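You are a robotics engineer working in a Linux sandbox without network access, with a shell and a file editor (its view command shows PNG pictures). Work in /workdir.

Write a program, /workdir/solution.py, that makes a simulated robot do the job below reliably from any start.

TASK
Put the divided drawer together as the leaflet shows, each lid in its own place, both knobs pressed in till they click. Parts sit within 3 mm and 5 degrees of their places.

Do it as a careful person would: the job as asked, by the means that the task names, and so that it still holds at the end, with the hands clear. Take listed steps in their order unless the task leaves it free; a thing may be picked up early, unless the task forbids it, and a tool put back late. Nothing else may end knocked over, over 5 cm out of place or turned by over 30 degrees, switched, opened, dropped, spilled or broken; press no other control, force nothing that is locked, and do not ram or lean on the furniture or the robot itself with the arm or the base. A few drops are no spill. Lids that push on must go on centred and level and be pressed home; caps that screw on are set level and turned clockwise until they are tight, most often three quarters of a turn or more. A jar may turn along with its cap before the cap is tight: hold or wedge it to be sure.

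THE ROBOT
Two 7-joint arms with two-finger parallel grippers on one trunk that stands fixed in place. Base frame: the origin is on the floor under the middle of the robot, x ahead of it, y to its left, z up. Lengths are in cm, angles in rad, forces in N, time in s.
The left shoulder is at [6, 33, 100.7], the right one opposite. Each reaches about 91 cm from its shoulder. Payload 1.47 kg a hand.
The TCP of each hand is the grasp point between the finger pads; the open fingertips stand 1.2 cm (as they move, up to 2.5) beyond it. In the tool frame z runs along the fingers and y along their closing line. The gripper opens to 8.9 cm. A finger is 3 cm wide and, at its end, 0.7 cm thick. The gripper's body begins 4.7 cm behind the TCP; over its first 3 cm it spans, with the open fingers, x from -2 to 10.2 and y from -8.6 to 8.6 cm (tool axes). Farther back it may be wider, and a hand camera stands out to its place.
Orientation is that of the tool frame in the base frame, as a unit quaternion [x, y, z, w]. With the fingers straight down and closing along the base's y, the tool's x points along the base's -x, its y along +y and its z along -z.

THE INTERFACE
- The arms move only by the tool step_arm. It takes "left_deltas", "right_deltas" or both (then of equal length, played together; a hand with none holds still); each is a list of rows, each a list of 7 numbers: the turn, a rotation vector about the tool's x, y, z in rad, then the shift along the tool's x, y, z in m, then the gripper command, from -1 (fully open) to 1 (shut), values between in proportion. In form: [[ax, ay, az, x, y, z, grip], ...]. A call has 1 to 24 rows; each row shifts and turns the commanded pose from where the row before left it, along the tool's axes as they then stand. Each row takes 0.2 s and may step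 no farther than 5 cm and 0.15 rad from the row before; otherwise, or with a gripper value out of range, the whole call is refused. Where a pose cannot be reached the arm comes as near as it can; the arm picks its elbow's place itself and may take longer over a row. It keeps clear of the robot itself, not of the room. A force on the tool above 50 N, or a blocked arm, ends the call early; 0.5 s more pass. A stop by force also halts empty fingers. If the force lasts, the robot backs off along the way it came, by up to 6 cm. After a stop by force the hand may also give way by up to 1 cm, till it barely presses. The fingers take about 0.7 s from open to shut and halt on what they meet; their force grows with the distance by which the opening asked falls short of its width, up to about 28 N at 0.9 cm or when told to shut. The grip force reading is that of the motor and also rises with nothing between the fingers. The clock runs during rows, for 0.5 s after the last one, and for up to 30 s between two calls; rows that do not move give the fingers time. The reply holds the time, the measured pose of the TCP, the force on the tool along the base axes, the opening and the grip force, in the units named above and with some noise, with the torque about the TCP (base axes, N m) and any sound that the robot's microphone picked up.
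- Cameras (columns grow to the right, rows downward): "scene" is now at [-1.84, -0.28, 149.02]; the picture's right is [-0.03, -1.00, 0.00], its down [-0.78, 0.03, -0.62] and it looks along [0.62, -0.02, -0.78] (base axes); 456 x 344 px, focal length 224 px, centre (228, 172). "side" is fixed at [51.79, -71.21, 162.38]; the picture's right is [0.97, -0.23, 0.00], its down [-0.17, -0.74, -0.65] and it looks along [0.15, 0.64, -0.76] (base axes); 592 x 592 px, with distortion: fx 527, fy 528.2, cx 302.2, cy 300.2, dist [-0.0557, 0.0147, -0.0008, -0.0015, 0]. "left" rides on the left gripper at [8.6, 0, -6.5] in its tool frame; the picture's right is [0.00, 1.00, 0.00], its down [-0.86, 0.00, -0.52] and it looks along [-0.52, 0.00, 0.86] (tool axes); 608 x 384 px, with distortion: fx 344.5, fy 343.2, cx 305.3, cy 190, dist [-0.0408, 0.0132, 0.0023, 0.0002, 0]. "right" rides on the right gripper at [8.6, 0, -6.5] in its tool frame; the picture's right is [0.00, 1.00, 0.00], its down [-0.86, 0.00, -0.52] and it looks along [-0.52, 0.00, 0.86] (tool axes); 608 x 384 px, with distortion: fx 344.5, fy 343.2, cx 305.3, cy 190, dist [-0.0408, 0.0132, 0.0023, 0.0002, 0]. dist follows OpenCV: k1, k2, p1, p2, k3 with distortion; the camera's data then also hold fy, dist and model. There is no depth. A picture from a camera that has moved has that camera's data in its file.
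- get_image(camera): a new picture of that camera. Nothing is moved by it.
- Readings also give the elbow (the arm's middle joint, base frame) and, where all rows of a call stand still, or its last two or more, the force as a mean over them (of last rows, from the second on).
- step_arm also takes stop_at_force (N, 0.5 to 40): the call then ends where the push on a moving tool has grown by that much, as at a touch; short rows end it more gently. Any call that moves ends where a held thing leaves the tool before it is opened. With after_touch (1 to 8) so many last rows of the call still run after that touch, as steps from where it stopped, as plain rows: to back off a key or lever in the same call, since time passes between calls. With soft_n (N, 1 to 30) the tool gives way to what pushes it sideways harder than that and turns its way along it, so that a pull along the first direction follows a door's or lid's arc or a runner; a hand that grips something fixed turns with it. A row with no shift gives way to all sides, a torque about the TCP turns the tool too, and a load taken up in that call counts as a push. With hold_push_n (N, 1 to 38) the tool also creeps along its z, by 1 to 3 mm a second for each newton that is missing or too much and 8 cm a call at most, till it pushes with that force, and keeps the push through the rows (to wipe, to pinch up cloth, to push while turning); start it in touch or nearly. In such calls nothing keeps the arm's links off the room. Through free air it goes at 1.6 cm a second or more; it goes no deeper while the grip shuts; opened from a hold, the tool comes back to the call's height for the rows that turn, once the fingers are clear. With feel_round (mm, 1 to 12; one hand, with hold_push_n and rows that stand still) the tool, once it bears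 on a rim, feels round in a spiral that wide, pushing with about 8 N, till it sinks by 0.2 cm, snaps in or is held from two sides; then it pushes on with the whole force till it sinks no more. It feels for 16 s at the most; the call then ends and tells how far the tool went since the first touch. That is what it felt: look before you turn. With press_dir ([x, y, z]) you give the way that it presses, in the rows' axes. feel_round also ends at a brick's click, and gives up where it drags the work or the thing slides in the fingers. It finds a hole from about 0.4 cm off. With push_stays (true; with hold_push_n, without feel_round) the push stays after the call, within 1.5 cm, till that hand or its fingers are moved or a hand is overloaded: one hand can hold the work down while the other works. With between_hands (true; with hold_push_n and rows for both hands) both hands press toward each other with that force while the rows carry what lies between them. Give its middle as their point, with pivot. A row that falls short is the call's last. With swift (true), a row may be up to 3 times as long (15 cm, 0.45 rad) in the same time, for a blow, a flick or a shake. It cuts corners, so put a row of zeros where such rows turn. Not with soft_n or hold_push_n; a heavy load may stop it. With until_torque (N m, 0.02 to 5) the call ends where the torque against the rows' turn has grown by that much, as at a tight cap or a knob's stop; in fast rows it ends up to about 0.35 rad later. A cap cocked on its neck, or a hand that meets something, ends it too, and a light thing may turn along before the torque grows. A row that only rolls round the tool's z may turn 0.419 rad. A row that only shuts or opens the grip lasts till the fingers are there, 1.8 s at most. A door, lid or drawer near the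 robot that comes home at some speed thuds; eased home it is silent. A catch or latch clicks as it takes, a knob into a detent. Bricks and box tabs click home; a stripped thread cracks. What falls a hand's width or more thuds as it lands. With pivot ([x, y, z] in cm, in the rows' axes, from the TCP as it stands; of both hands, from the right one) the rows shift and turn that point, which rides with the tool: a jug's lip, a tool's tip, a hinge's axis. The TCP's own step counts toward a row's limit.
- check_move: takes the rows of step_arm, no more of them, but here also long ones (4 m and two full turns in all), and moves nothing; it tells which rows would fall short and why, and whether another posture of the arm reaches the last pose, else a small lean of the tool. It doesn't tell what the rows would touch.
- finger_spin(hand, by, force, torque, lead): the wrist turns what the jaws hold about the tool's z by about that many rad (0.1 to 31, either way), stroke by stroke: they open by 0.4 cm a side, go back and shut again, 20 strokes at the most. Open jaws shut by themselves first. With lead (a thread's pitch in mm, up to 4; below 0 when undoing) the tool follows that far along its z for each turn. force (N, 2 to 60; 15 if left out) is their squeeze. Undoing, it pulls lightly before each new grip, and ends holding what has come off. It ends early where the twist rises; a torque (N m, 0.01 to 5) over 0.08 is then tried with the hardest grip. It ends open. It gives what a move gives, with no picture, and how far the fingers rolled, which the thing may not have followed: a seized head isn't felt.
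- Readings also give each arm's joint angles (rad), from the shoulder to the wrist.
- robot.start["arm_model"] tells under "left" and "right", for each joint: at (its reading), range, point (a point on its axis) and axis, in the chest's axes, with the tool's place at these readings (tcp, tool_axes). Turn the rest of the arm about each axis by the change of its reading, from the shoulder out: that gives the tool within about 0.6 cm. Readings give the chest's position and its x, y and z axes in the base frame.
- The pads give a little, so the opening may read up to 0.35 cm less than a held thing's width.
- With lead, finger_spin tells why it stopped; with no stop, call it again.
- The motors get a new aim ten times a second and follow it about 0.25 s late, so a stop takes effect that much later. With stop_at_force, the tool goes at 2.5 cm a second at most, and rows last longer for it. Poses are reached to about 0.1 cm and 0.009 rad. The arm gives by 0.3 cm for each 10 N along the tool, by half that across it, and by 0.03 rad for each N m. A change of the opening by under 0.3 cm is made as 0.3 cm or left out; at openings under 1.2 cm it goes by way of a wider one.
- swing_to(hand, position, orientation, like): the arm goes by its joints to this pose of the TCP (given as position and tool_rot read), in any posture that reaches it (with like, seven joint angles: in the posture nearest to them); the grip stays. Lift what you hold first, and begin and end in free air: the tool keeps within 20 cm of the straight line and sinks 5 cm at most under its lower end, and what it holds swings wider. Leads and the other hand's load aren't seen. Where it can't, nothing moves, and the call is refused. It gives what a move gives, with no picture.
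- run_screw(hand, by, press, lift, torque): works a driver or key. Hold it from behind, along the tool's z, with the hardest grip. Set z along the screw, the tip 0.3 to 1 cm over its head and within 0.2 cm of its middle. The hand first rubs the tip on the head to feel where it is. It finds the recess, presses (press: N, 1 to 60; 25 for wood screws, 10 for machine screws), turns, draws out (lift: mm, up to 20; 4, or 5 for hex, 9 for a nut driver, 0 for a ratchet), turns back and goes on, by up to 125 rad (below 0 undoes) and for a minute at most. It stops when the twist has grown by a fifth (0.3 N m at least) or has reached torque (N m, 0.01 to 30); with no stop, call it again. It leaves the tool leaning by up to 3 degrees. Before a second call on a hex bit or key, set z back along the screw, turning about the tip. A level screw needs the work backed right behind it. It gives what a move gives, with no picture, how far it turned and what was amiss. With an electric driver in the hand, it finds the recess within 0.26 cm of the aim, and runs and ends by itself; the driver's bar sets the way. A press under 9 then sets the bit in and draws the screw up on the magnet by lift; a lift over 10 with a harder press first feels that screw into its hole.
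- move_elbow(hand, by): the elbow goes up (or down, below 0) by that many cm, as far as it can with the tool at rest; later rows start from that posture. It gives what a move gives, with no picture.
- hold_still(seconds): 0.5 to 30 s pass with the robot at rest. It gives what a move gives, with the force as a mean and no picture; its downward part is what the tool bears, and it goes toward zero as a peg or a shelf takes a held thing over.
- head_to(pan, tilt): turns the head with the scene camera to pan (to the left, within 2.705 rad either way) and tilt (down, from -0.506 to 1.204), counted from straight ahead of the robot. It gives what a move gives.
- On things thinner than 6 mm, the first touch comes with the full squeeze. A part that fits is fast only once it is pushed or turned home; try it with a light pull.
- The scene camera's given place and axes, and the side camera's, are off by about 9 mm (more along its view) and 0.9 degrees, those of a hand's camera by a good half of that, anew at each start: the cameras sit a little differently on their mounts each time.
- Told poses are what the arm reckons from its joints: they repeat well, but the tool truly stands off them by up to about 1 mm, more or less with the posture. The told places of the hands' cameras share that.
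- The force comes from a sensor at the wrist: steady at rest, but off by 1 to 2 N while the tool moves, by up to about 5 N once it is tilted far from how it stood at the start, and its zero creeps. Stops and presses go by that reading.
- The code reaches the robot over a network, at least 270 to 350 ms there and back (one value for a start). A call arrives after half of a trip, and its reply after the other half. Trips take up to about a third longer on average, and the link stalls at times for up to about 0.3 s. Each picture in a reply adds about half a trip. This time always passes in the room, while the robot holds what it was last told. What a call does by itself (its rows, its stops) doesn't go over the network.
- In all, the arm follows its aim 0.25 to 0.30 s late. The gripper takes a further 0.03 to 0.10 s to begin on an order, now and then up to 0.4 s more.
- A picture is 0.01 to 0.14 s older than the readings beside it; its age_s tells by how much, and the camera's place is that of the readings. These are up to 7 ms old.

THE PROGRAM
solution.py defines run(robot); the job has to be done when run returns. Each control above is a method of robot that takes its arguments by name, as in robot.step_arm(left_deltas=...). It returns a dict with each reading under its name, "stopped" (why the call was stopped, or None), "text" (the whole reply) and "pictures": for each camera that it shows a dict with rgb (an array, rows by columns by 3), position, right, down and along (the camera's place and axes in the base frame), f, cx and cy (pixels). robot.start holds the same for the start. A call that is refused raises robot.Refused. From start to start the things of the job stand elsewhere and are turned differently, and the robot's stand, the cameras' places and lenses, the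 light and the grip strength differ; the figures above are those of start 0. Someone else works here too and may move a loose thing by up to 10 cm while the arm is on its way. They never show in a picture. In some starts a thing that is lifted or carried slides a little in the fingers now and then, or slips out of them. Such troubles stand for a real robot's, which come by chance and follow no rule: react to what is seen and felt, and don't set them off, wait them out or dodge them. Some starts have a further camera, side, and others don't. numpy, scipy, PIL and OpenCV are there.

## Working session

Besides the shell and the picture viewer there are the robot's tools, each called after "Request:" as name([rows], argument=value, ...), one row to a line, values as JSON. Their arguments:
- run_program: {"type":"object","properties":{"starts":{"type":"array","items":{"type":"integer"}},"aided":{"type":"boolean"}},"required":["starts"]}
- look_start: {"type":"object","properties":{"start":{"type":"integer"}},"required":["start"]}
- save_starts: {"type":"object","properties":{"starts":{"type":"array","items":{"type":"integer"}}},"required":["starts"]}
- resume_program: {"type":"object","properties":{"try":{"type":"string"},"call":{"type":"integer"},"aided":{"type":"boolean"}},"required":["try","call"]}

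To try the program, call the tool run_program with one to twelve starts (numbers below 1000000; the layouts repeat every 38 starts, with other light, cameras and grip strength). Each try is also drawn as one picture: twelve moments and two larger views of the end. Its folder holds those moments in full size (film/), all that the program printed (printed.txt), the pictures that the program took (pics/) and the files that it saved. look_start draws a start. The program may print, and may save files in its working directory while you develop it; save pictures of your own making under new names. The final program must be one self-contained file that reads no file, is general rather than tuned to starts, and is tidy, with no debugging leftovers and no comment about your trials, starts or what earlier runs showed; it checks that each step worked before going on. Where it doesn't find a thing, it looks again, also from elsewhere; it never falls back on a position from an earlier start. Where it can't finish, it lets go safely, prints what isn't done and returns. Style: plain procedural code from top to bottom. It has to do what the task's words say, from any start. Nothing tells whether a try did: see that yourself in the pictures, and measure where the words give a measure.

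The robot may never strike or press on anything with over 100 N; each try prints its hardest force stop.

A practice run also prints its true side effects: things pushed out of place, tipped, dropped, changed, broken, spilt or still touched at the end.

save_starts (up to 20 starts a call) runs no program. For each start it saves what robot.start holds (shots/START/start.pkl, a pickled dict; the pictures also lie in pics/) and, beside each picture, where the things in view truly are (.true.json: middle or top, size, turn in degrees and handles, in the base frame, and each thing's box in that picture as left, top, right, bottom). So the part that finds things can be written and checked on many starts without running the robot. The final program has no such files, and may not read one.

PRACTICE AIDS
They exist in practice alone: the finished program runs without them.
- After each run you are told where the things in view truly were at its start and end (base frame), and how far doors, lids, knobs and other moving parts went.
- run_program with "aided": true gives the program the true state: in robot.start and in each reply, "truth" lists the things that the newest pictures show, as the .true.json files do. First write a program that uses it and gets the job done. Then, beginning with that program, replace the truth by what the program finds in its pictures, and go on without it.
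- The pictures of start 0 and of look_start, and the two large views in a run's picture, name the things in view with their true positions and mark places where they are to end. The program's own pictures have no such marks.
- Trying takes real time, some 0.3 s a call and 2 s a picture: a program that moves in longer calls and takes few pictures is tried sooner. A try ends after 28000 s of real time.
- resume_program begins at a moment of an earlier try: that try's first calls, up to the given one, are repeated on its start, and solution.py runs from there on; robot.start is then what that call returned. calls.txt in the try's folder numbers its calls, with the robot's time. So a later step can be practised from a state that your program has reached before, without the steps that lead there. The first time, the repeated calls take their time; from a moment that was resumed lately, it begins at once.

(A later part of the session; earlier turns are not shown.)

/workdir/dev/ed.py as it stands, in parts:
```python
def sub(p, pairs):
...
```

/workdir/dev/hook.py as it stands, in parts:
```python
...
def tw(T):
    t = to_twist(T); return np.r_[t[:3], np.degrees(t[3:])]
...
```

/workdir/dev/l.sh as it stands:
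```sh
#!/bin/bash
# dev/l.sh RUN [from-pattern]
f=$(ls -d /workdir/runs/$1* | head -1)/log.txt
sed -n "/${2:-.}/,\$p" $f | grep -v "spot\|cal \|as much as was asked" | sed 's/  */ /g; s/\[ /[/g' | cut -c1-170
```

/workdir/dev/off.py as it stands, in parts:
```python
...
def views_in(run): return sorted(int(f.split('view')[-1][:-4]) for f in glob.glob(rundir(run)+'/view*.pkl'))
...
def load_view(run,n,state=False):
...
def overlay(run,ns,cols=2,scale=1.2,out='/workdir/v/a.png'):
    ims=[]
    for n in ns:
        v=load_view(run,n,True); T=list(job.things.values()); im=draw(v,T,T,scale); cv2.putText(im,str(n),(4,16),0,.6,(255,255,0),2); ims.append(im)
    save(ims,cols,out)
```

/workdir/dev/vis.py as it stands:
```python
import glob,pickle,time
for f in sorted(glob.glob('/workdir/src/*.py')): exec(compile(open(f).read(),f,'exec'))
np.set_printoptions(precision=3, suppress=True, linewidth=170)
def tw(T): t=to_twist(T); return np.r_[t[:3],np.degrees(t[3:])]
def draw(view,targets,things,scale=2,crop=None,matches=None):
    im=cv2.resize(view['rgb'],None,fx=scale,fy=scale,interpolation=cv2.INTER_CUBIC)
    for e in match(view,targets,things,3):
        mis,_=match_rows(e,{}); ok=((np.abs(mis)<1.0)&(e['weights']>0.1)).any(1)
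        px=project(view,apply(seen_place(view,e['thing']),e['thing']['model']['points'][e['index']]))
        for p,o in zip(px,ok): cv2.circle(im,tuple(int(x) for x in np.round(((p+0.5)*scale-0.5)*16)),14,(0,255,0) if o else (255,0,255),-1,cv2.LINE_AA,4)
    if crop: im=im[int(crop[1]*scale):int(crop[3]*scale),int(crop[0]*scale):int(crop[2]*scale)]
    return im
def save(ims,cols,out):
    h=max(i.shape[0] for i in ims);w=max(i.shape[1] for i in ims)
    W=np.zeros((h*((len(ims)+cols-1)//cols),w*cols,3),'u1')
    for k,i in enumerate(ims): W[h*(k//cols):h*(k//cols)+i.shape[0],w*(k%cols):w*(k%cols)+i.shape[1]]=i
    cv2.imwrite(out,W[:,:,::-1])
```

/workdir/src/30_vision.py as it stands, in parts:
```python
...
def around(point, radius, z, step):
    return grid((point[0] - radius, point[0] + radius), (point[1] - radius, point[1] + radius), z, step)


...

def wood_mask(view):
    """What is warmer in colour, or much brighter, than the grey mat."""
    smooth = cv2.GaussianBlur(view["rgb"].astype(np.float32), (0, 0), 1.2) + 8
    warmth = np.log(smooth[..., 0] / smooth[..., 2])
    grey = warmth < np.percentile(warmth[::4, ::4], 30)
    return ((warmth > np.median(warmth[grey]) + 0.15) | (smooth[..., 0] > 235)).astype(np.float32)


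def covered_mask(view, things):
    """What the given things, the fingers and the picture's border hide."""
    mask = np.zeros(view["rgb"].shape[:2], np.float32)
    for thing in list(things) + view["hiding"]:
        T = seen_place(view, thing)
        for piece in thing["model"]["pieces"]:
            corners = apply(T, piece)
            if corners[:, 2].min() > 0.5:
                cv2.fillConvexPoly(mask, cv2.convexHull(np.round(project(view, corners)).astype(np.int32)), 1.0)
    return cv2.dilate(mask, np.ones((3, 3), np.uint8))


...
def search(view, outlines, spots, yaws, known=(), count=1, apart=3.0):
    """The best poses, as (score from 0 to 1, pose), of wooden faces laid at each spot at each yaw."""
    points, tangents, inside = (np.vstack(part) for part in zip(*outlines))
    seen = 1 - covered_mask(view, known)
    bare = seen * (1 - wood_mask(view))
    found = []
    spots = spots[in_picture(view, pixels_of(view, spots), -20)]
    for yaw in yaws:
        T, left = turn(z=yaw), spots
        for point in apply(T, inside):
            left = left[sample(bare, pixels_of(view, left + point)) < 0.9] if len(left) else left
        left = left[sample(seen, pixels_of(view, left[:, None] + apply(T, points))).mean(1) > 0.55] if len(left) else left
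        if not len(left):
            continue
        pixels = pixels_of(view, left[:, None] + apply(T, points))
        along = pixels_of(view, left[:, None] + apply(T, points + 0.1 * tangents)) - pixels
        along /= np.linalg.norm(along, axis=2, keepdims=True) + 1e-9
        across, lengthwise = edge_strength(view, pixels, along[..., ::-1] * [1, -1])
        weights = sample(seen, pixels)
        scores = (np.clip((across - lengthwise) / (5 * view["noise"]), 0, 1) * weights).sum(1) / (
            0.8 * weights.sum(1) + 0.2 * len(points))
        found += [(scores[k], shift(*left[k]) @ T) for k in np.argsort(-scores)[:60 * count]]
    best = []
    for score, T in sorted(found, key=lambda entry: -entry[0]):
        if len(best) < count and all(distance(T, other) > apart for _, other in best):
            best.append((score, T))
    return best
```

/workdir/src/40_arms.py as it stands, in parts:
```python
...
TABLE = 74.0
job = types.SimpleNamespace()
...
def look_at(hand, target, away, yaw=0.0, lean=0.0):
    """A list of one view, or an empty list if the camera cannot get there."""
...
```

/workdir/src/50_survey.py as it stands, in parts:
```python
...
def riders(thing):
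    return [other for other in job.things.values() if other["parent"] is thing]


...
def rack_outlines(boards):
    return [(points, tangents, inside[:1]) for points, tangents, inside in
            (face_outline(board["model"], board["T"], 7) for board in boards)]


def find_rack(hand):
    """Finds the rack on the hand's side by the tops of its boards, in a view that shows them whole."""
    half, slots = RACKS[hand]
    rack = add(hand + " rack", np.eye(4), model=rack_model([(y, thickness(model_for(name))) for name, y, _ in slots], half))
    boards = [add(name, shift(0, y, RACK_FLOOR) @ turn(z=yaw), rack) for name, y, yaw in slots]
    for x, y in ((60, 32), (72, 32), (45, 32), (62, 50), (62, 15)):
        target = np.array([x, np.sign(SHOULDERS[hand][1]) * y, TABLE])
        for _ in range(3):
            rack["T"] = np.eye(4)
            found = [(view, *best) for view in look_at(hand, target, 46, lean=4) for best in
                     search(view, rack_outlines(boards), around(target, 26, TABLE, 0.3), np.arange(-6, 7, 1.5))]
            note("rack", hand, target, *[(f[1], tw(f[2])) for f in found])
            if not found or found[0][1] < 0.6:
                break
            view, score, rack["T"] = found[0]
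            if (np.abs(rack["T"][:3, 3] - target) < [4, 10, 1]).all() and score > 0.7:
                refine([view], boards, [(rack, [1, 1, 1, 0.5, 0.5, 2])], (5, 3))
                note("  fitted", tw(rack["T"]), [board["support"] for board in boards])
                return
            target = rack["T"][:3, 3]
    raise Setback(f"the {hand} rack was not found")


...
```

```bash
cd /workdir && cat > dev/t11.py <<'E'
exec(open('/workdir/dev/off.py').read())
ims=[]
for run,ns in (('024_start95',(5,7)),('024_start112',(15,17))):
    for n in ns:
        v=load_view(run,n,True); ims.append(v['rgb']); print(v['noise'], tw(v['told']))
save(ims,2,'/workdir/v/a.png')
E
python3 dev/t11.py
```

```text
0.59467477 [  56.91    31.96   119.78  -125.526  125.162   -3.899]
0.5809348 [  68.79    31.95   119.88  -125.209  124.94    -4.399]
0.6181284 [  68.89   -32.13   120.    -125.276  125.125   -3.817]
0.6115415 [  71.69   -20.76   119.98  -125.257  125.376   -4.423]
```

View /workdir/v/a.png

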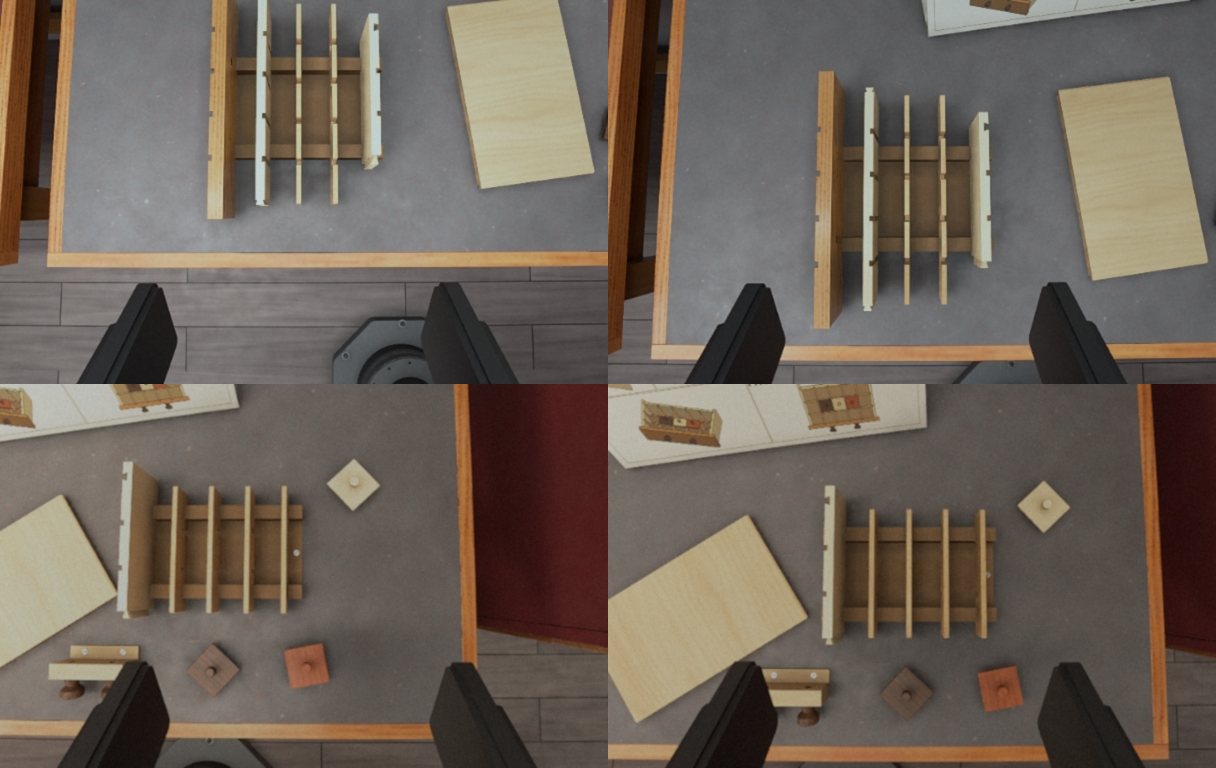

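```bash
cd /workdir && grep -h "mount \|fitted" runs/024_*/log.txt runs/023_*/log.txt | sed 's/  */ /g' | cut -c1-130; cat > dev/t11.py <<'E'
exec(open('/workdir/dev/off.py').read())
for run,ns,hand in (('024_start95',(5,7),'left'),('024_start112',(15,17),'right')):
    for n in ns:
        v=load_view(run,n,True)
        rack=job.things[hand+' rack']; boards=riders(rack)
        t=v['told'][:3,3]
        for dz in np.arange(-3,3.1,0.75):
            t0=time.time()
            f=search(v,rack_outlines(boards),around(t,26,TABLE+dz,0.3),np.arange(-6,7,1.5))
            print(run,n,dz,round(f[0][0],2),tw(f[0][1]),round(time.time()-t0,1))
E
python3 dev/t11.py
```

```text
[7] fitted [66.798 27.601 74.678 -0.1 0.016 -0.442] [0.74 0.691 0.917 0.85 0.956]
[13] fitted [ 69.815 -35.626 75.641 0.832 -0.273 -0.207] [0.673 0.712 1. 0.752 0.757]
[29] mount left [-0.205 -0.143 0.693 0.071 -0.22 -0.349] [0.022 0.023 0.041 0.03 0.029 0.068] [67.034 27.961 73.993 -0.079 0.019 -
[43] mount right [-0.035 -0.329 1.469 -0.321 -0.078 -0.298] [0.026 0.027 0.042 0.041 0.037 0.077] [ 70.026 -35.569 74.065 0.031 -0
[7] fitted [67.677 48.265 73.553 0.181 -0.751 0.165] [0.832 0.676 0.911 0.635 0.919]
[13] fitted [ 69.65 -14.929 74.683 0.874 0.257 -0.228] [0.736 0.767 0.991 0.724 0.748]
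[29] mount left [ 0.1 -0.015 -0.485 -0.831 0.307 0.134] [0.022 0.023 0.041 0.031 0.03 0.065] [67.013 47.935 73.97 -0.025 0.045 0.0
[43] mount right [ 0.179 -0.202 0.602 0.213 0.439 -0.359] [0.026 0.028 0.041 0.043 0.037 0.076] [ 70.042 -15.512 74.003 0.038 -0.0
[7] fitted [72.081 44.051 73.047 0.43 -0.448 0.466] [0.801 0.682 0.858 0.827 0.913]
[6] fitted [71.779 38.101 74.076 0.413 0.509 -0.384] [0.727 0.66 0.892 0.858 0.936]
[12] fitted [ 74.546 -26.125 74.873 0.172 0.112 -0.05 ] [0.753 0.76 1. 0.771 0.835]
[28] mount left [-0.097 0.177 0.138 0.524 0.377 -0.462] [0.022 0.022 0.041 0.029 0.028 0.066] [72.031 37.908 73.974 -0.083 0.033 0
[42] mount right [-0.709 -0.228 0.847 0.071 0.05 -0.244] [0.026 0.027 0.042 0.041 0.038 0.077] [ 74.875 -25.436 74.048 0.078 0.027
[7] fitted [72.308 43.698 74.122 0.113 0.029 0.055] [0.711 0.67 0.943 0.791 0.928]
[19] fitted [ 75.034 -20.375 73.881 0.182 0.049 -0.155] [0.893 0.788 1. 0.8 0.875]
[35] mount left [ 0.726 0.384 0.112 0.138 -0.113 0.025] [0.022 0.023 0.041 0.031 0.029 0.066] [72.011 43.032 74. -0.008 -0.09 0.05
[49] mount right [-0.031 -0.089 -0.144 -0.033 0.192 -0.359] [0.026 0.028 0.045 0.041 0.038 0.083] [ 75.057 -20.502 74.029 0.01 -0.
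[7] fitted [67.278 28.539 74.398 0.245 -0.134 0.053] [0.77 0.82 0.921 0.873 0.973]
[13] fitted [ 69.399 -35.234 73.568 0.505 0.646 -0.104] [0.769 0.731 0.982 0.788 0.858]
[29] mount left [ 0.413 0.138 0.383 -0.162 0.255 0.094] [0.022 0.022 0.041 0.029 0.029 0.068] [67.05 27.913 73.989 -0.039 -0.039 -
[43] mount right [-0.198 0.076 -0.445 0.897 0.62 -0.336] [0.026 0.026 0.042 0.039 0.037 0.076] [ 69.985 -35.474 74.029 -0.024 -0.0
[5] fitted [61.821 32.886 73.315 0.001 -0.118 0.301] [0.824 0.729 0.905 0.855 0.95 ]
[11] fitted [ 64.922 -30.538 73.646 0.624 -0.187 -0.076] [0.762 0.779 1. 0.792 0.754]
[27] mount left [-0.206 -0.32 -0.714 -0.081 0.165 0.166] [0.022 0.022 0.041 0.029 0.029 0.066] [62.022 33.005 73.989 -0.102 0.023 
[41] mount right [-0.003 -0.253 -0.424 -0.215 0.035 -0.222] [0.026 0.027 0.042 0.04 0.038 0.077] [ 64.942 -30.566 74.001 -0.056 -0
[8] fitted [66.804 38.171 74.262 0.307 -0.349 -0.253] [0.874 0.786 0.921 0.774 0.938]
[14] fitted [ 70.949 -25.647 73.534 -0.356 -0.473 -0.534] [0.872 0.864 0.988 0.781 0.812]
[30] mount left [-0.06 -0.509 0.28 -0.299 0.265 -0.23 ] [0.022 0.022 0.041 0.029 0.028 0.065] [67.078 37.985 73.967 0.021 -0.038 -
[44] mount right [-0.072 0.36 -0.587 -0.566 -0.052 -0.739] [0.026 0.027 0.041 0.041 0.038 0.076] [ 70.048 -25.524 74.04 0.051 -0.0
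[8] fitted [71.845 48.106 73.335 0.222 0.164 -0.054] [0.831 0.731 0.919 0.889 0.936]
[14] fitted [ 75.541 -15.605 73.922 0.495 -0.195 0.032] [0.743 0.767 1. 0.743 0.739]
[30] mount left [-0.008 0.061 -0.561 0.114 0.2 -0.087] [0.022 0.023 0.041 0.031 0.029 0.065] [71.863 47.942 73.924 -0.06 0.045 0.0
[44] mount right [-0.103 0.119 -0.219 -0.403 -0.042 -0.264] [0.026 0.03 0.046 0.044 0.039 0.084] [ 75.106 -15.485 74.024 0.005 -0.
[8] fitted [46.81 37.774 73. -0.291 -0.079 0.069] [0.738 0.665 0.919 0.818 0.941]
[14] fitted [ 49.616 -25.176 75.276 0.161 0.002 -0.068] [0.822 0.74 1. 0.752 0.835]
[30] mount left [ 0.157 -0.306 -0.887 -0.147 -0.472 0.028] [0.022 0.023 0.041 0.03 0.029 0.065] [46.957 37.997 73.95 -0.059 0.076 
[44] mount right [ 0.348 -0.373 1.222 -0.092 -0.037 -0.301] [0.026 0.028 0.041 0.042 0.037 0.076] [ 50.02 -25.519 74.042 0.04 -0.0
[8] fitted [67.642 37.845 74.043 0.211 -0.366 -0.061] [0.887 0.696 0.92 0.811 0.929]
[14] fitted [ 70.459 -25.479 74.228 0.329 0.522 -0.073] [0.733 0.779 1. 0.743 0.789]
[30] mount left [-0.335 0.317 0.003 -0.341 0.128 -0.118] [0.022 0.023 0.041 0.03 0.029 0.066] [67.065 38.058 73.974 -0.027 -0.031 
[44] mount right [ 0.135 1.037 0.157 0.321 -0.008 -0.299] [0.026 0.028 0.042 0.042 0.038 0.077] [ 69.805 -25.604 74.026 0.003 0.14
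[8] fitted [71.443 37.399 73.292 -0.147 -0.024 0.165] [0.871 0.663 0.928 0.821 0.95 ]
[14] fitted [ 75.374 -25.197 74.689 0.522 0.135 0.434] [0.72 0.769 1. 0.743 0.817]
[30] mount left [-0.356 -0.576 -0.636 -0.015 -0.223 0.1 ] [0.022 0.023 0.041 0.03 0.029 0.065] [71.988 37.929 73.933 -0.044 0.046 
[44] mount right [-0.072 0.541 0.612 0.082 0.51 0.166] [0.026 0.029 0.044 0.044 0.038 0.084] [ 74.932 -25.508 74.019 0.069 0.013 0
[7] fitted [46.103 38.066 73.85 0.244 0.514 -0.687] [0.824 0.665 0.905 0.668 0.928]
[13] fitted [ 49.353 -25.621 73.797 0.757 0.07 0.197] [0.713 0.769 1. 0.724 0.825]
[29] mount left [-0.168 -0.404 -0.083 0.568 0.213 -0.674] [0.022 0.023 0.042 0.029 0.029 0.068] [46.956 38.026 73.968 0.012 0.076 
[43] mount right [-0.159 -0.424 -0.28 0.306 -0.011 0.027] [0.026 0.028 0.041 0.042 0.038 0.076] [ 49.984 -25.5 74.012 0.058 0.002 
[8] fitted [73.025 47.777 73.538 -0.038 -0.305 -0.283] [0.787 0.675 0.906 0.871 0.941]
[14] fitted [ 74.419 -15.433 74.742 0.261 0.107 -0.006] [0.75 0.76 0.982 0.743 0.826]
[30] mount left [-0.024 0.747 -0.493 -0.203 -0.223 -0.311] [0.022 0.023 0.041 0.031 0.029 0.065] [72.056 47.967 73.945 -0.006 -0.0
[44] mount right [ 0.228 -0.594 0.694 0.241 -0.089 -0.099] [0.026 0.029 0.046 0.043 0.039 0.084] [ 75.184 -15.604 74.039 0.025 -0.
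024_start95 5 -3.0 0.52 [65.11 34.16 71.    0.    0.   -1.5 ] 0.5
024_start95 5 -2.25 0.55 [71.71 34.16 71.75  0.    0.   -3.  ] 0.5
024_start95 5 -1.5 0.58 [78.91 33.26 72.5   0.    0.   -1.5 ] 0.5
024_start95 5 -0.75 0.57 [78.61 33.26 73.25  0.    0.   -1.5 ] 0.4
024_start95 5 0.0 0.49 [73.21 32.96 74.    0.    0.   -3.  ] 0.5
024_start95 5 0.75 0.51 [72.91 32.96 74.75  0.    0.    1.5 ] 0.5
024_start95 5 1.5 0.47 [72.61 33.56 75.5   0.    0.   -3.  ] 0.4
024_start95 5 2.25 0.52 [70.81 33.56 76.25  0.    0.    4.5 ] 0.5
024_start95 5 3.0 0.33 [73.81  5.96 77.    0.    0.    6.  ] 0.5
024_start95 7 -3.0 0.54 [73.69 33.55 71.    0.    0.    0.  ] 0.4
024_start95 7 -2.25 0.52 [70.69 34.15 71.75  0.    0.    3.  ] 0.4
024_start95 7 -1.5 0.53 [72.19 32.95 72.5   0.    0.    3.  ] 0.4
024_start95 7 -0.75 0.55 [73.39 33.25 73.25  0.    0.   -1.5 ] 0.4
024_start95 7 0.0 0.48 [72.19 33.85 74.    0.    0.    4.5 ] 0.4
024_start95 7 0.75 0.42 [68.89 33.55 74.75  0.    0.   -6.  ] 0.4
024_start95 7 1.5 0.45 [72.19 33.55 75.5   0.    0.    4.5 ] 0.4
024_start95 7 2.25 0.4 [68.89 33.55 76.25  0.    0.   -6.  ] 0.4
024_start95 7 3.0 0.35 [61.99 38.05 77.    0.    0.    3.  ] 0.4
024_start112 15 -3.0 0.72 [ 74.69 -20.03  71.     0.     0.    -1.5 ] 0.6
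024_start112 15 -2.25 0.73 [ 74.69 -20.03  71.75   0.     0.     0.  ] 0.5
024_start112 15 -1.5 0.72 [ 74.99 -20.33  72.5    0.     0.     1.5 ] 0.6
024_start112 15 -0.75 0.71 [ 74.99 -20.63  73.25   0.     0.     1.5 ] 0.5
024_start112 15 0.0 0.69 [ 74.99 -20.93  74.     0.     0.     1.5 ] 0.5
024_start112 15 0.75 0.64 [ 74.69 -16.13  74.75   0.     0.     0.  ] 0.5
024_start112 15 1.5 0.57 [ 74.99 -16.13  75.5    0.     0.    -1.5 ] 0.5
024_start112 15 2.25 0.52 [ 74.99 -16.73  76.25   0.     0.    -1.5 ] 0.9
024_start112 15 3.0 0.51 [ 70.19 -21.23  77.     0.     0.     4.5 ] 0.6
024_start112 17 -3.0 0.71 [ 74.19 -20.36  71.     0.     0.    -1.5 ] 0.7
024_start112 17 -2.25 0.71 [ 74.49 -20.66  71.75   0.     0.     0.  ] 0.7
024_start112 17 -1.5 0.66 [ 74.49 -20.66  72.5    0.     0.    -1.5 ] 0.7
024_start112 17 -0.75 0.63 [ 75.09 -20.66  73.25   0.     0.     3.  ] 0.6
024_start112 17 0.0 0.59 [ 76.59 -20.06  74.     0.     0.     0.  ] 0.7
024_start112 17 0.75 0.6 [ 71.49 -20.36  74.75   0.     0.     0.  ] 0.6
024_start112 17 1.5 0.53 [ 76.59 -20.36  75.5    0.     0.     1.5 ] 0.6
024_start112 17 2.25 0.53 [ 71.79 -20.66  76.25   0.     0.     1.5 ] 0.6
024_start112 17 3.0 0.49 [ 71.79 -20.66  77.     0.     0.     1.5 ] 0.6
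```

```bash
cd /workdir && cat > dev/t11.py <<'E'
exec(open('/workdir/dev/off.py').read())
ims=[]
for run,ns in (('024_start95',(7,)),('024_start112',(17,))):
    for n in ns:
        v=load_view(run,n,True); ims.append(v['rgb']); ims.append(np.dstack([wood_mask(v)*255]*3).astype('u1'))
        s=cv2.GaussianBlur(v['rgb'].astype(np.float32),(0,0),1.2)
        for p in ((260,200),(377,200),(100,200),(480,200),(222,150),(60,200),(300,50)): print(p,s[p[1],p[0]], np.log((s[p[1],p[0],0]+8)/(s[p[1],p[0],2]+8)))
save(ims,2,'/workdir/v/a.png')
E
python3 dev/t11.py
```

```text
(260, 200) [187.862 195.013 178.228] 0.05043998
(377, 200) [186.667 195.216 181.003] 0.02952764
(100, 200) [115.703 117.348 119.71 ] -0.031879265
(480, 200) [176.139 167.132 134.21 ] 0.25838998
(222, 150) [165.32  128.398  84.984] 0.6227124
(60, 200) [178.547 134.655  91.884] 0.62467676
(300, 50) [94.149 93.679 95.577] -0.01388235
(260, 200) [119.744  94.543  64.022] 0.57305586
(377, 200) [137.47  109.16   73.112] 0.5841371
(100, 200) [178.302 158.    120.249] 0.37339163
(480, 200) [85.374 79.08  74.299] 0.12625247
(222, 150) [180.607 173.156 146.511] 0.19940262
(60, 200) [182.797 167.793 131.842] 0.31070206
(300, 50) [79.26  73.872 69.187] 0.122659035
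```

View /workdir/v/a.png

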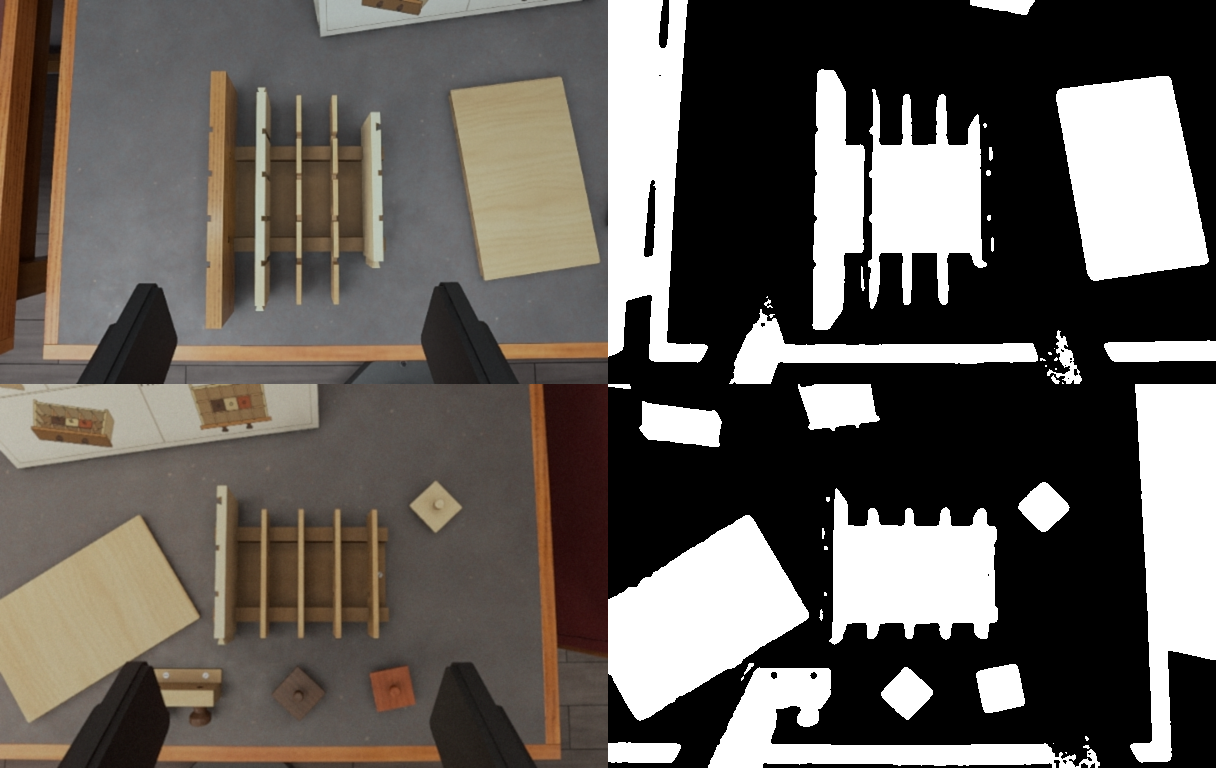

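```bash
cd /workdir && cat > /tmp/e.py <<'E'
exec(open('/workdir/dev/ed.py').read())
sub(30,[(('def wood_mask(view):','def covered_mask'),'''def wood_mask(view, pale=2.5):
    """What is warmer in colour than the grey mat, or `pale` times as bright."""
    smooth = cv2.GaussianBlur(view["rgb"].astype(np.float32), (0, 0), 1.2) + 8
    red, warmth = smooth[..., 0], np.log(smooth[..., 0] / smooth[..., 2])
    warm = warmth > np.percentile(warmth[::4, ::4], 15) + 0.15
    return (warm | (red > min(235, pale * np.median(red[~warm])))).astype(np.float32)


'''),('(1 - wood_mask(view))','(1 - wood_mask(view, 1.3))')])
sub(50,[('''            found = [(view, *best) for view in look_at(hand, target, 46, lean=4) for best in
                     search(view, rack_outlines(boards), around(target, 26, TABLE, 0.3), np.arange(-6, 7, 1.5))]
''','''            spots = np.vstack([around(target, 26, TABLE + error, 0.3) for error in (-1.3, 0, 1.3)])
            found = [(view, *best) for view in look_at(hand, target, 46, lean=4)
                     for best in search(view, rack_outlines(boards), spots, np.arange(-6, 7, 1.5))]
'''),('''            if (np.abs(rack["T"][:3, 3] - target) < [4, 10, 1]).all() and score > 0.7:''','''            if (np.abs(rack["T"][:2, 3] - target[:2]) < [4, 10]).all() and score > 0.7:'''),
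('''            target = rack["T"][:3, 3]
    raise''','''            target = np.r_[rack["T"][:2, 3], TABLE]
    raise''')])
E
cat dev/ed.py; python3 /tmp/e.py; grep -n "def wood_mask" -A10 src/30_vision.py
cat > dev/t11.py <<'E'
exec(open('/workdir/dev/off.py').read())
for run,ns,hand in (('024_start95',(5,7),'left'),('024_start112',(15,17),'right')):
    for n in ns:
        v=load_view(run,n,True)
        rack=job.things[hand+' rack']; boards=riders(rack)
        t=v['told'][:3,3]
        for dz in (-1.3,0,1.3):
            t0=time.time()
            f=search(v,rack_outlines(boards),around(t,26,TABLE+dz,0.3),np.arange(-6,7,1.5))
            print(run,n,dz,round(f[0][0],2),tw(f[0][1]),round(time.time()-t0,1))
E
python3 dev/t11.py
```

```text
def sub(p, pairs):
    p='/workdir/src/'+[f for f in __import__('os').listdir('/workdir/src') if f.startswith(str(p))][0]
    s=open(p).read()
    for a,b in pairs:
        if isinstance(a,tuple):
            assert s.count(a[0])==1,(p,a[0],s.count(a[0]))
            i=s.index(a[0]); j=s.index(a[1],i) if a[1] else len(s); s=s[:i]+b+s[j:]
        else:
            assert s.count(a)==1,(p,a,s.count(a))
            s=s.replace(a,b)
    open(p,'w').write(s)
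240:def wood_mask(view, pale=2.5):
241-    """What is warmer in colour than the grey mat, or `pale` times as bright."""
242-    smooth = cv2.GaussianBlur(view["rgb"].astype(np.float32), (0, 0), 1.2) + 8
243-    red, warmth = smooth[..., 0], np.log(smooth[..., 0] / smooth[..., 2])
244-    warm = warmth > np.percentile(warmth[::4, ::4], 15) + 0.15
245-    return (warm | (red > min(235, pale * np.median(red[~warm])))).astype(np.float32)
246-
247-
248-def covered_mask(view, things):
249-    """What the given things, the fingers and the picture's border hide."""
250-    mask = np.zeros(view["rgb"].shape[:2], np.float32)
024_start95 5 -1.3 0.85 [70.81 33.56 72.7   0.    0.    0.  ] 0.5
024_start95 5 0 0.73 [70.81 33.56 74.    0.    0.    0.  ] 0.5
024_start95 5 1.3 0.58 [70.81 33.86 75.3   0.    0.   -1.5 ] 0.5
024_start95 7 -1.3 0.86 [70.99 33.25 72.7   0.    0.    0.  ] 0.5
024_start95 7 0 0.71 [70.69 33.25 74.    0.    0.    0.  ] 0.5
024_start95 7 1.3 0.52 [70.09 33.25 75.3   0.    0.    1.5 ] 0.4
024_start112 15 -1.3 0.72 [ 75.29 -20.03  72.7    0.     0.     0.  ] 0.8
024_start112 15 0 0.88 [ 74.69 -20.33  74.     0.     0.     0.  ] 0.8
024_start112 15 1.3 0.76 [ 74.69 -20.93  75.3    0.     0.     1.5 ] 0.8
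024_start112 17 -1.3 0.77 [ 74.49 -20.36  72.7    0.     0.     0.  ] 1.0
024_start112 17 0 0.92 [ 74.79 -20.36  74.     0.     0.     0.  ] 1.1
024_start112 17 1.3 0.74 [ 74.49 -20.36  75.3    0.     0.     0.  ] 1.0
```

```bash
cd /workdir && for s in 98 85 81 110 92 76 106 84 96 89; do echo == $s; dev/l.sh 024_start$s | grep "SETBACK\|SLID\|STOP\|CHECKPOINT s1[5-9]" | grep -v "touch\|grown\|push" | cut -c1-150| head -30; done
```

```text
== 98
[97] STOP step_arm stopped in row 21 (left hand): the arm was blocked (hand on something outside); the commanded pose is now the measured one
[114] STOP step_arm stopped in row 3 (left hand): the held thing left the tool; the commanded pose is now the measured one
[662] SETBACK the left knob is out of reach
[667] SETBACK the left knob is out of reach
[672] SETBACK the left knob is out of reach
[677] SETBACK the left knob is out of reach
[682] SETBACK the left knob is out of reach
[687] SETBACK the left knob is out of reach
== 85
[59] STOP step_arm stopped in row 3 (left hand): the held thing left the tool; the commanded pose is now the measured one
[98] STOP step_arm stopped in row 3 (left hand): the held thing left the tool; the commanded pose is now the measured one
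[130] STOP step_arm stopped in row 3 (left hand): the held thing left the tool; the commanded pose is now the measured one
[669] SETBACK the left knob is out of reach
[674] SETBACK the left knob is out of reach
[679] SETBACK the left knob is out of reach
[684] SETBACK the left knob is out of reach
[689] SETBACK the left knob is out of reach
[694] SETBACK the left knob is out of reach
== 81
[93] SETBACK the bottom, the knobs' holder or a lid was not found
[140] SETBACK the bottom, the knobs' holder or a lid was not found
[187] SETBACK the bottom, the knobs' holder or a lid was not found
[234] SETBACK the bottom, the knobs' holder or a lid was not found
[281] SETBACK the bottom, the knobs' holder or a lid was not found
[346] STOP step_arm stopped in row 3 (left hand): the held thing left the tool; the commanded pose is now the measured one
[652] SETBACK the short divider 1 does not go down its grooves
[663] SETBACK the drawer was not found
[674] SETBACK the drawer was not found
[685] SETBACK the drawer was not found
[696] SETBACK the drawer was not found
[707] SETBACK the drawer was not found
== 110
[305] STOP step_arm stopped in row 10 (left hand): the held thing left the tool; the commanded pose is now the measured one
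[305] SETBACK the left arm was stopped: stopped in row 10 (left hand): the held thing left the tool; the commanded pose is now the measured one
[310] SETBACK the short divider 1 is lost
[315] SETBACK the short divider 1 is lost
[320] SETBACK the short divider 1 is lost
[325] SETBACK the short divider 1 is lost
[330] SETBACK the short divider 1 is lost
== 92
[85] STOP step_arm stopped in row 3 (left hand): the held thing left the tool; the commanded pose is now the measured one
[102] STOP step_arm stopped in row 3 (left hand): the held thing left the tool; the commanded pose is now the measured one
[553] SETBACK the short divider 1 does not go down its grooves
[619] SLID short divider 1 [-0.071 -0.001 -0.246 0. 0.129 0.022]
== 76
[64] STOP step_arm stopped in row 10 (left hand): the arm was blocked; the commanded pose is now the measured one
[88] STOP step_arm stopped in row 17 (left hand): the arm was blocked; the commanded pose is now the measured one
[128] STOP step_arm stopped in row 24 (left hand): the arm was blocked; the commanded pose is now the measured one
[152] STOP step_arm stopped in row 2 (left hand): the held thing left the tool; the commanded pose is now the measured one
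[233] SLID back [0.002 -0.027 -0.568 0.003 -0.075 -0.043]
== 106
[86] STOP step_arm stopped in row 3 (left hand): the held thing left the tool; the commanded pose is now the measured one
[101] STOP step_arm stopped in row 3 (left hand): the held thing left the tool; the commanded pose is now the measured one
[131] STOP step_arm stopped in row 3 (left hand): the held thing left the tool; the commanded pose is now the measured one
[147] STOP step_arm stopped in row 1 (left hand): the held thing left the tool; the commanded pose is now the measured one
[539] SETBACK the short divider 1 does not go down its grooves
[552] SLID short divider 1 [0.115 -0.007 -0.239 0. -0.11 0.031]
[697] SETBACK the short divider 1 does not go down its grooves
[1012] SETBACK the left knob is out of reach
== 84
[96] STOP step_arm stopped in row 3 (left hand): the held thing left the tool; the commanded pose is now the measured one
[120] STOP step_arm stopped in row 3 (right hand): the held thing left the tool; the commanded pose is now the measured one
[174] STOP step_arm stopped in row 24 (left hand): the arm was blocked; the commanded pose is now the measured one
[185] STOP step_arm stopped in row 3 (right hand): the held thing left the tool; the commanded pose is now the measured one
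[264] SLID back [0.008 -0.002 -0.672 -0. 0.067 0.011]
== 96
[76] SETBACK the bottom is not where it was
[414] SLID short divider 2 [-0.044 0.072 -0.524 -0.002 -0.337 -0.004]
[472] SLID short divider 3 [-0.028 0.06 -0.46 -0.006 -0.311 -0.009]
[478] SLID short divider 3 [-0.024 0.034 -0.255 0.003 -0.181 0.002]
== 89
[91] STOP step_arm stopped in row 21 (left hand): the arm was blocked; the commanded pose is now the measured one
```

```bash
cd /workdir && sed -n 1,200p runs/024_start81/log.txt | grep -n "spot" | sed 's/  */ /g' | cut -c1-140 | head -40; dev/l.sh 024_start81 "PUT short divider 1" | head -90
```

```text
27:[51] spot holder 0.87 [52.105 -9.518 73.993 0. -0.011 0.536] 0.38 131 68 159
28:[51] spot holder 0.87 [ 52.178 -31.622 73.994 -0.001 -0.017 0.007] 0.36 132 49 157
29:[51] spot lid 1.0 [ 59.482 -15.082 73.978 -0.013 -0.004 59.442] 0.96 56 152 152
30:[51] spot lid 0.96 [ 57.375 -24.555 74.002 -0.003 0.014 24.279] 0.98 57 144 152
31:[53] spot lid 0.99 [ 58.665 -36.203 73.99 -0.003 -0.009 59.013] 0.81 70 152 152
32:[53] spot lid 0.57 [ 67.176 -56.707 74. 0. 0. 68.488] 0.53 49 19 101
33:[55] spot holder 0.97 [59.21 -5.563 74.016 -0.006 -0.011 0.148] 0.92 128 123 175
34:[55] spot holder 0.88 [62.506 -5.104 73.996 -0.006 -0.001 0.248] 0.33 126 130 174
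35:[59] spot bottom 1.0 [71.138 12.631 74.034 0.003 -0.005 50.749] 1.0 262 472 472
36:[59] spot bottom 0.55 [64.428 18.115 74.013 -0.009 -0.008 50.754] 0.35 236 297 418
37:[59] spot holder 0.89 [52.838 1.8 73.994 -0.013 -0.027 0.068] 0.33 140 74 146
38:[59] spot holder 0.88 [52.809 24.689 73.994 0.007 -0.021 0.331] 0.32 136 80 150
39:[61] spot holder 0.86 [51.671 10.816 73.992 -0.001 -0.011 0.151] 0.3 138 115 166
40:[61] spot holder 0.86 [51.653 31.67 73.993 0.001 -0.01 0.089] 0.3 139 125 176
41:[65] spot holder 0.87 [51.459 55.754 73.993 0.001 -0.009 -0.269] 0.31 139 125 176
42:[65] spot holder 0.87 [51.493 34.666 73.992 -0. -0.008 0.011] 0.32 135 125 176
43:[67] spot holder 0.89 [52.805 70.193 73.994 -0.019 -0.02 0.071] 0.32 142 76 176
44:[67] spot holder 0.88 [52.845 49.45 73.994 -0.007 -0.022 0.037] 0.39 122 50 118
45:[71] spot holder 0.72 [ 81.553 -25.238 73.994 0.004 0.001 -5.98 ] 0.42 77 104 104
46:[71] spot holder 0.61 [ 81.557 -20.332 73.998 -0.008 0. 5.539] 0.31 77 102 106
47:[73] spot holder 0.85 [ 52.469 -29.181 73.994 -0.001 -0.016 -1.342] 0.2 105 51 109
48:[73] spot holder 0.81 [52.401 1.573 73.988 0.001 -0.028 0.481] 0.2 151 88 176
49:[77] spot holder 0.82 [62.807 -5.872 73.992 -0. -0.017 0.209] 0.3 125 117 158
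50:[77] spot holder 0.69 [61.026 -7.859 73.988 -0.005 0.044 1.189] 0.31 121 81 123
51:[81] spot holder 0.92 [53.41 6.958 73.99 -0.001 -0.032 0.063] 0.18 111 103 145
52:[81] spot holder 0.87 [53.427 22.241 73.987 -0.001 -0.043 0.02 ] 0.3 126 85 130
53:[83] spot holder 0.85 [52.037 9.278 73.988 -0.001 -0.018 -0.643] 0.2 137 85 163
54:[83] spot holder 0.81 [52.03 21.414 73.987 -0. -0.02 0.065] 0.24 126 93 171
55:[87] spot holder 0.85 [51.775 32.329 73.987 -0.001 -0.015 -0.206] 0.21 138 108 176
56:[87] spot holder 0.81 [51.783 54.436 73.988 0.001 -0.016 -0.274] 0.22 141 84 157
57:[89] spot holder 0.9 [53.468 69.958 73.985 0.027 -0.044 0.744] 0.27 124 70 144
58:[89] spot holder 0.87 [53.486 55.027 73.991 -0.001 -0.03 0.611] 0.29 85 62 103
60:[98] spot holder 0.89 [60.964 -7.352 73.997 -0.006 0.008 1.016] 0.37 139 143 159
61:[98] spot holder 0.87 [ 52.096 -10.007 73.993 0.001 -0.021 0.291] 0.33 133 68 154
62:[102] spot holder 0.96 [59.224 -5.576 74.017 -0.009 -0.019 0.209] 0.88 126 123 175
63:[102] spot holder 0.89 [62.506 -5.121 73.995 -0.006 -0.004 0.222] 0.33 126 128 173
64:[106] spot holder 0.88 [52.823 1.64 73.995 -0.012 -0.027 -0.01 ] 0.34 138 72 145
65:[106] spot holder 0.87 [52.798 24.557 73.993 0.005 -0.02 0.242] 0.32 136 80 150
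66:[108] spot holder 0.87 [51.665 10.689 73.992 -0.001 -0.011 0.199] 0.3 138 116 167
67:[108] spot holder 0.87 [51.662 30.96 73.993 0.001 -0.008 -0.06 ] 0.29 139 125 176
[574] PUT short divider 1 right 1.311 [-0.114 0. 3.159 179.562 -0. 12.556] [-0.55 -7.8 1. 0. 0. 0. ]
[580] take short divider 1 right [-0.05 0.019 0.034 -0.003 0.041 -0.07 ] 1.0 1.0 149
[585] gripped 0.59 23.5 [0.1 -1.92 0.43]
[586] first 1.0 [0.039 0.015 -0.067 -0.001 0.134 0.008]
[589] in hand 1.0 1.0 0.048
[591] in hand 1.0 1.0 0.063
[591] sight 0.891 [-0.046 -0.02 -0.012 0.008 0.231 -0.212] held [0.048 0.023 -0.008 -0.001 0.009 0.008] 0.984
[593] in hand 0.89 1.0 0.375
[593] over [-0.049 0. 6.852 0.098 -0.223 0.09 ]
[619] step [0.074 0.02 0.081 0.091 -0.109 0.204] [-1.04 -0.74 3.36 -1. 7. 3. ]
[620] step [0.085 0.03 0.081 0.091 -0.109 0.204] [-1.96 -1.48 4.91 -3. 9. 2. ]
[625] inspect short divider 1 [0.05 0.01 0.08] [0.05 0.05 0.02] 0.982 112 0.884 [63.428 15.484 0.048]
[625] CHECKPOINT s6 cpu 77.223 robot time 1372.3
[625] PUT short divider 1 left 0.201 [0. 0. 3.167 180. 0. 0. ] [-0.55 7.8 1. 0. 0. 0. ]
[631] take short divider 1 left [-0.085 0.249 0.007 2.868 -0.143 0.148] 0.974 0.991 233
[636] gripped 0.59 23.3 [1.14 -0.71 0.23]
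[637] first 0.441 [-0.017 0.048 -0.05 -0.01 0.02 0.066]
[640] in hand 0.57 0.57 -0.029
[642] in hand 0.61 0.61 -0.052
[642] sight 0.568 [0.017 0.017 -0.007 -0.107 0.153 0.17 ] held [-0.019 0.019 0.005 -0.085 -0.005 0.036] 0.759
[644] in hand 0.57 0.57 -0.029
[644] over [-0.015 -0.02 6.869 0.031 -0.039 -0.079]
[646] step [-0.078 -0.037 6.62 0.262 0.188 -0.079] [0.19 0.07 1.87 8. 16. 1. ]
[646] bears -8.483
[647] SOUND heard: thud
[647] step [-0.054 -0.038 6.6 0.263 0.302 0.036] [-0.36 0.42 2.03 12. 15. -1. ]
[647] bears -7.254
[648] step [-0.067 0.007 6.62 0.147 0.189 -0.079] [-0.26 -0.15 2. 21. 14. -1. ]
[648] bears -6.792
[649] step [-0.044 -0.028 6.64 0.263 0.302 0.036] [-0.13 0.36 2.32 13. 22. -1. ]
[649] bears -9.343
[650] step [-0.102 -0.052 6.529 0.146 0.074 -0.193] [-0.25 0.14 2.79 16. 15. 0. ]
[650] bears -5.305
[651] step [-0.078 -0.052 6.519 -0.196 0.192 0.037] [0.04 -0.25 3.35 29. 12. -2. ]
[651] bears -3.423
[652] step [-0.058 -0.026 6.519 -0.082 0.191 0.036] [-0.27 0.65 3.44 24. 10. 3. ]
[652] SETBACK the short divider 1 does not go down its grooves
[661] find drawer 0.4 [-0.07 0.077 -0.042 0.046 -0.297 -0.183] 0.677
[663] find drawer 0.235 [-10.449 -4.811 0.231 -0.106 0.033 -8.94 ] 0.138
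[663] SETBACK the drawer was not found
[674] find drawer 0.234 [-9.81 -7.028 -0.161 -0.055 -0.142 -5.835] 0.154
[674] SETBACK the drawer was not found
[685] find drawer 0.329 [-4.762 -0.743 -0.219 0.025 0.039 14.562] 0.155
[685] SETBACK the drawer was not found
[696] find drawer 0.371 [-4.409 0.133 -0.814 -0.043 0.045 7.327] 0.205
[696] find drawer 0.271 [-9.902 -6.278 -0.148 0.094 0.501 -1.938] 0.223
[696] SETBACK the drawer was not found
[707] find drawer 0.387 [-4.61 -0.102 -0.575 -0.089 0.05 4.935] 0.213
[707] SETBACK the drawer was not found
[710] SOUND heard: thud
```

```bash
cd /workdir && python3 -c "
exec(open('/workdir/dev/off.py').read())
print([n for n in views_in('024_start81') if 615<n<665])
overlay('024_start81',[625,631,637,640,642,661],2,1.1)
"; sed -n '625,640p' runs/024_start81/calls.txt | cut -c1-220
```

```text
[625, 631, 637, 640, 642, 644, 657, 659, 661, 663]
625 1372.7 s get_image
626 1374.5 s step_arm
627 1379.5 s step_arm
628 1380.9 s swing_to
629 1385.1 s step_arm
630 1387.2 s step_arm
631 1387.5 s get_image
632 1389.4 s step_arm
633 1390.7 s step_arm
634 1393.1 s step_arm
635 1394.4 s step_arm
636 1395.7 s step_arm
637 1396.0 s get_image
638 1400.5 s step_arm
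639 1404.0 s step_arm
640 1404.3 s get_image
```

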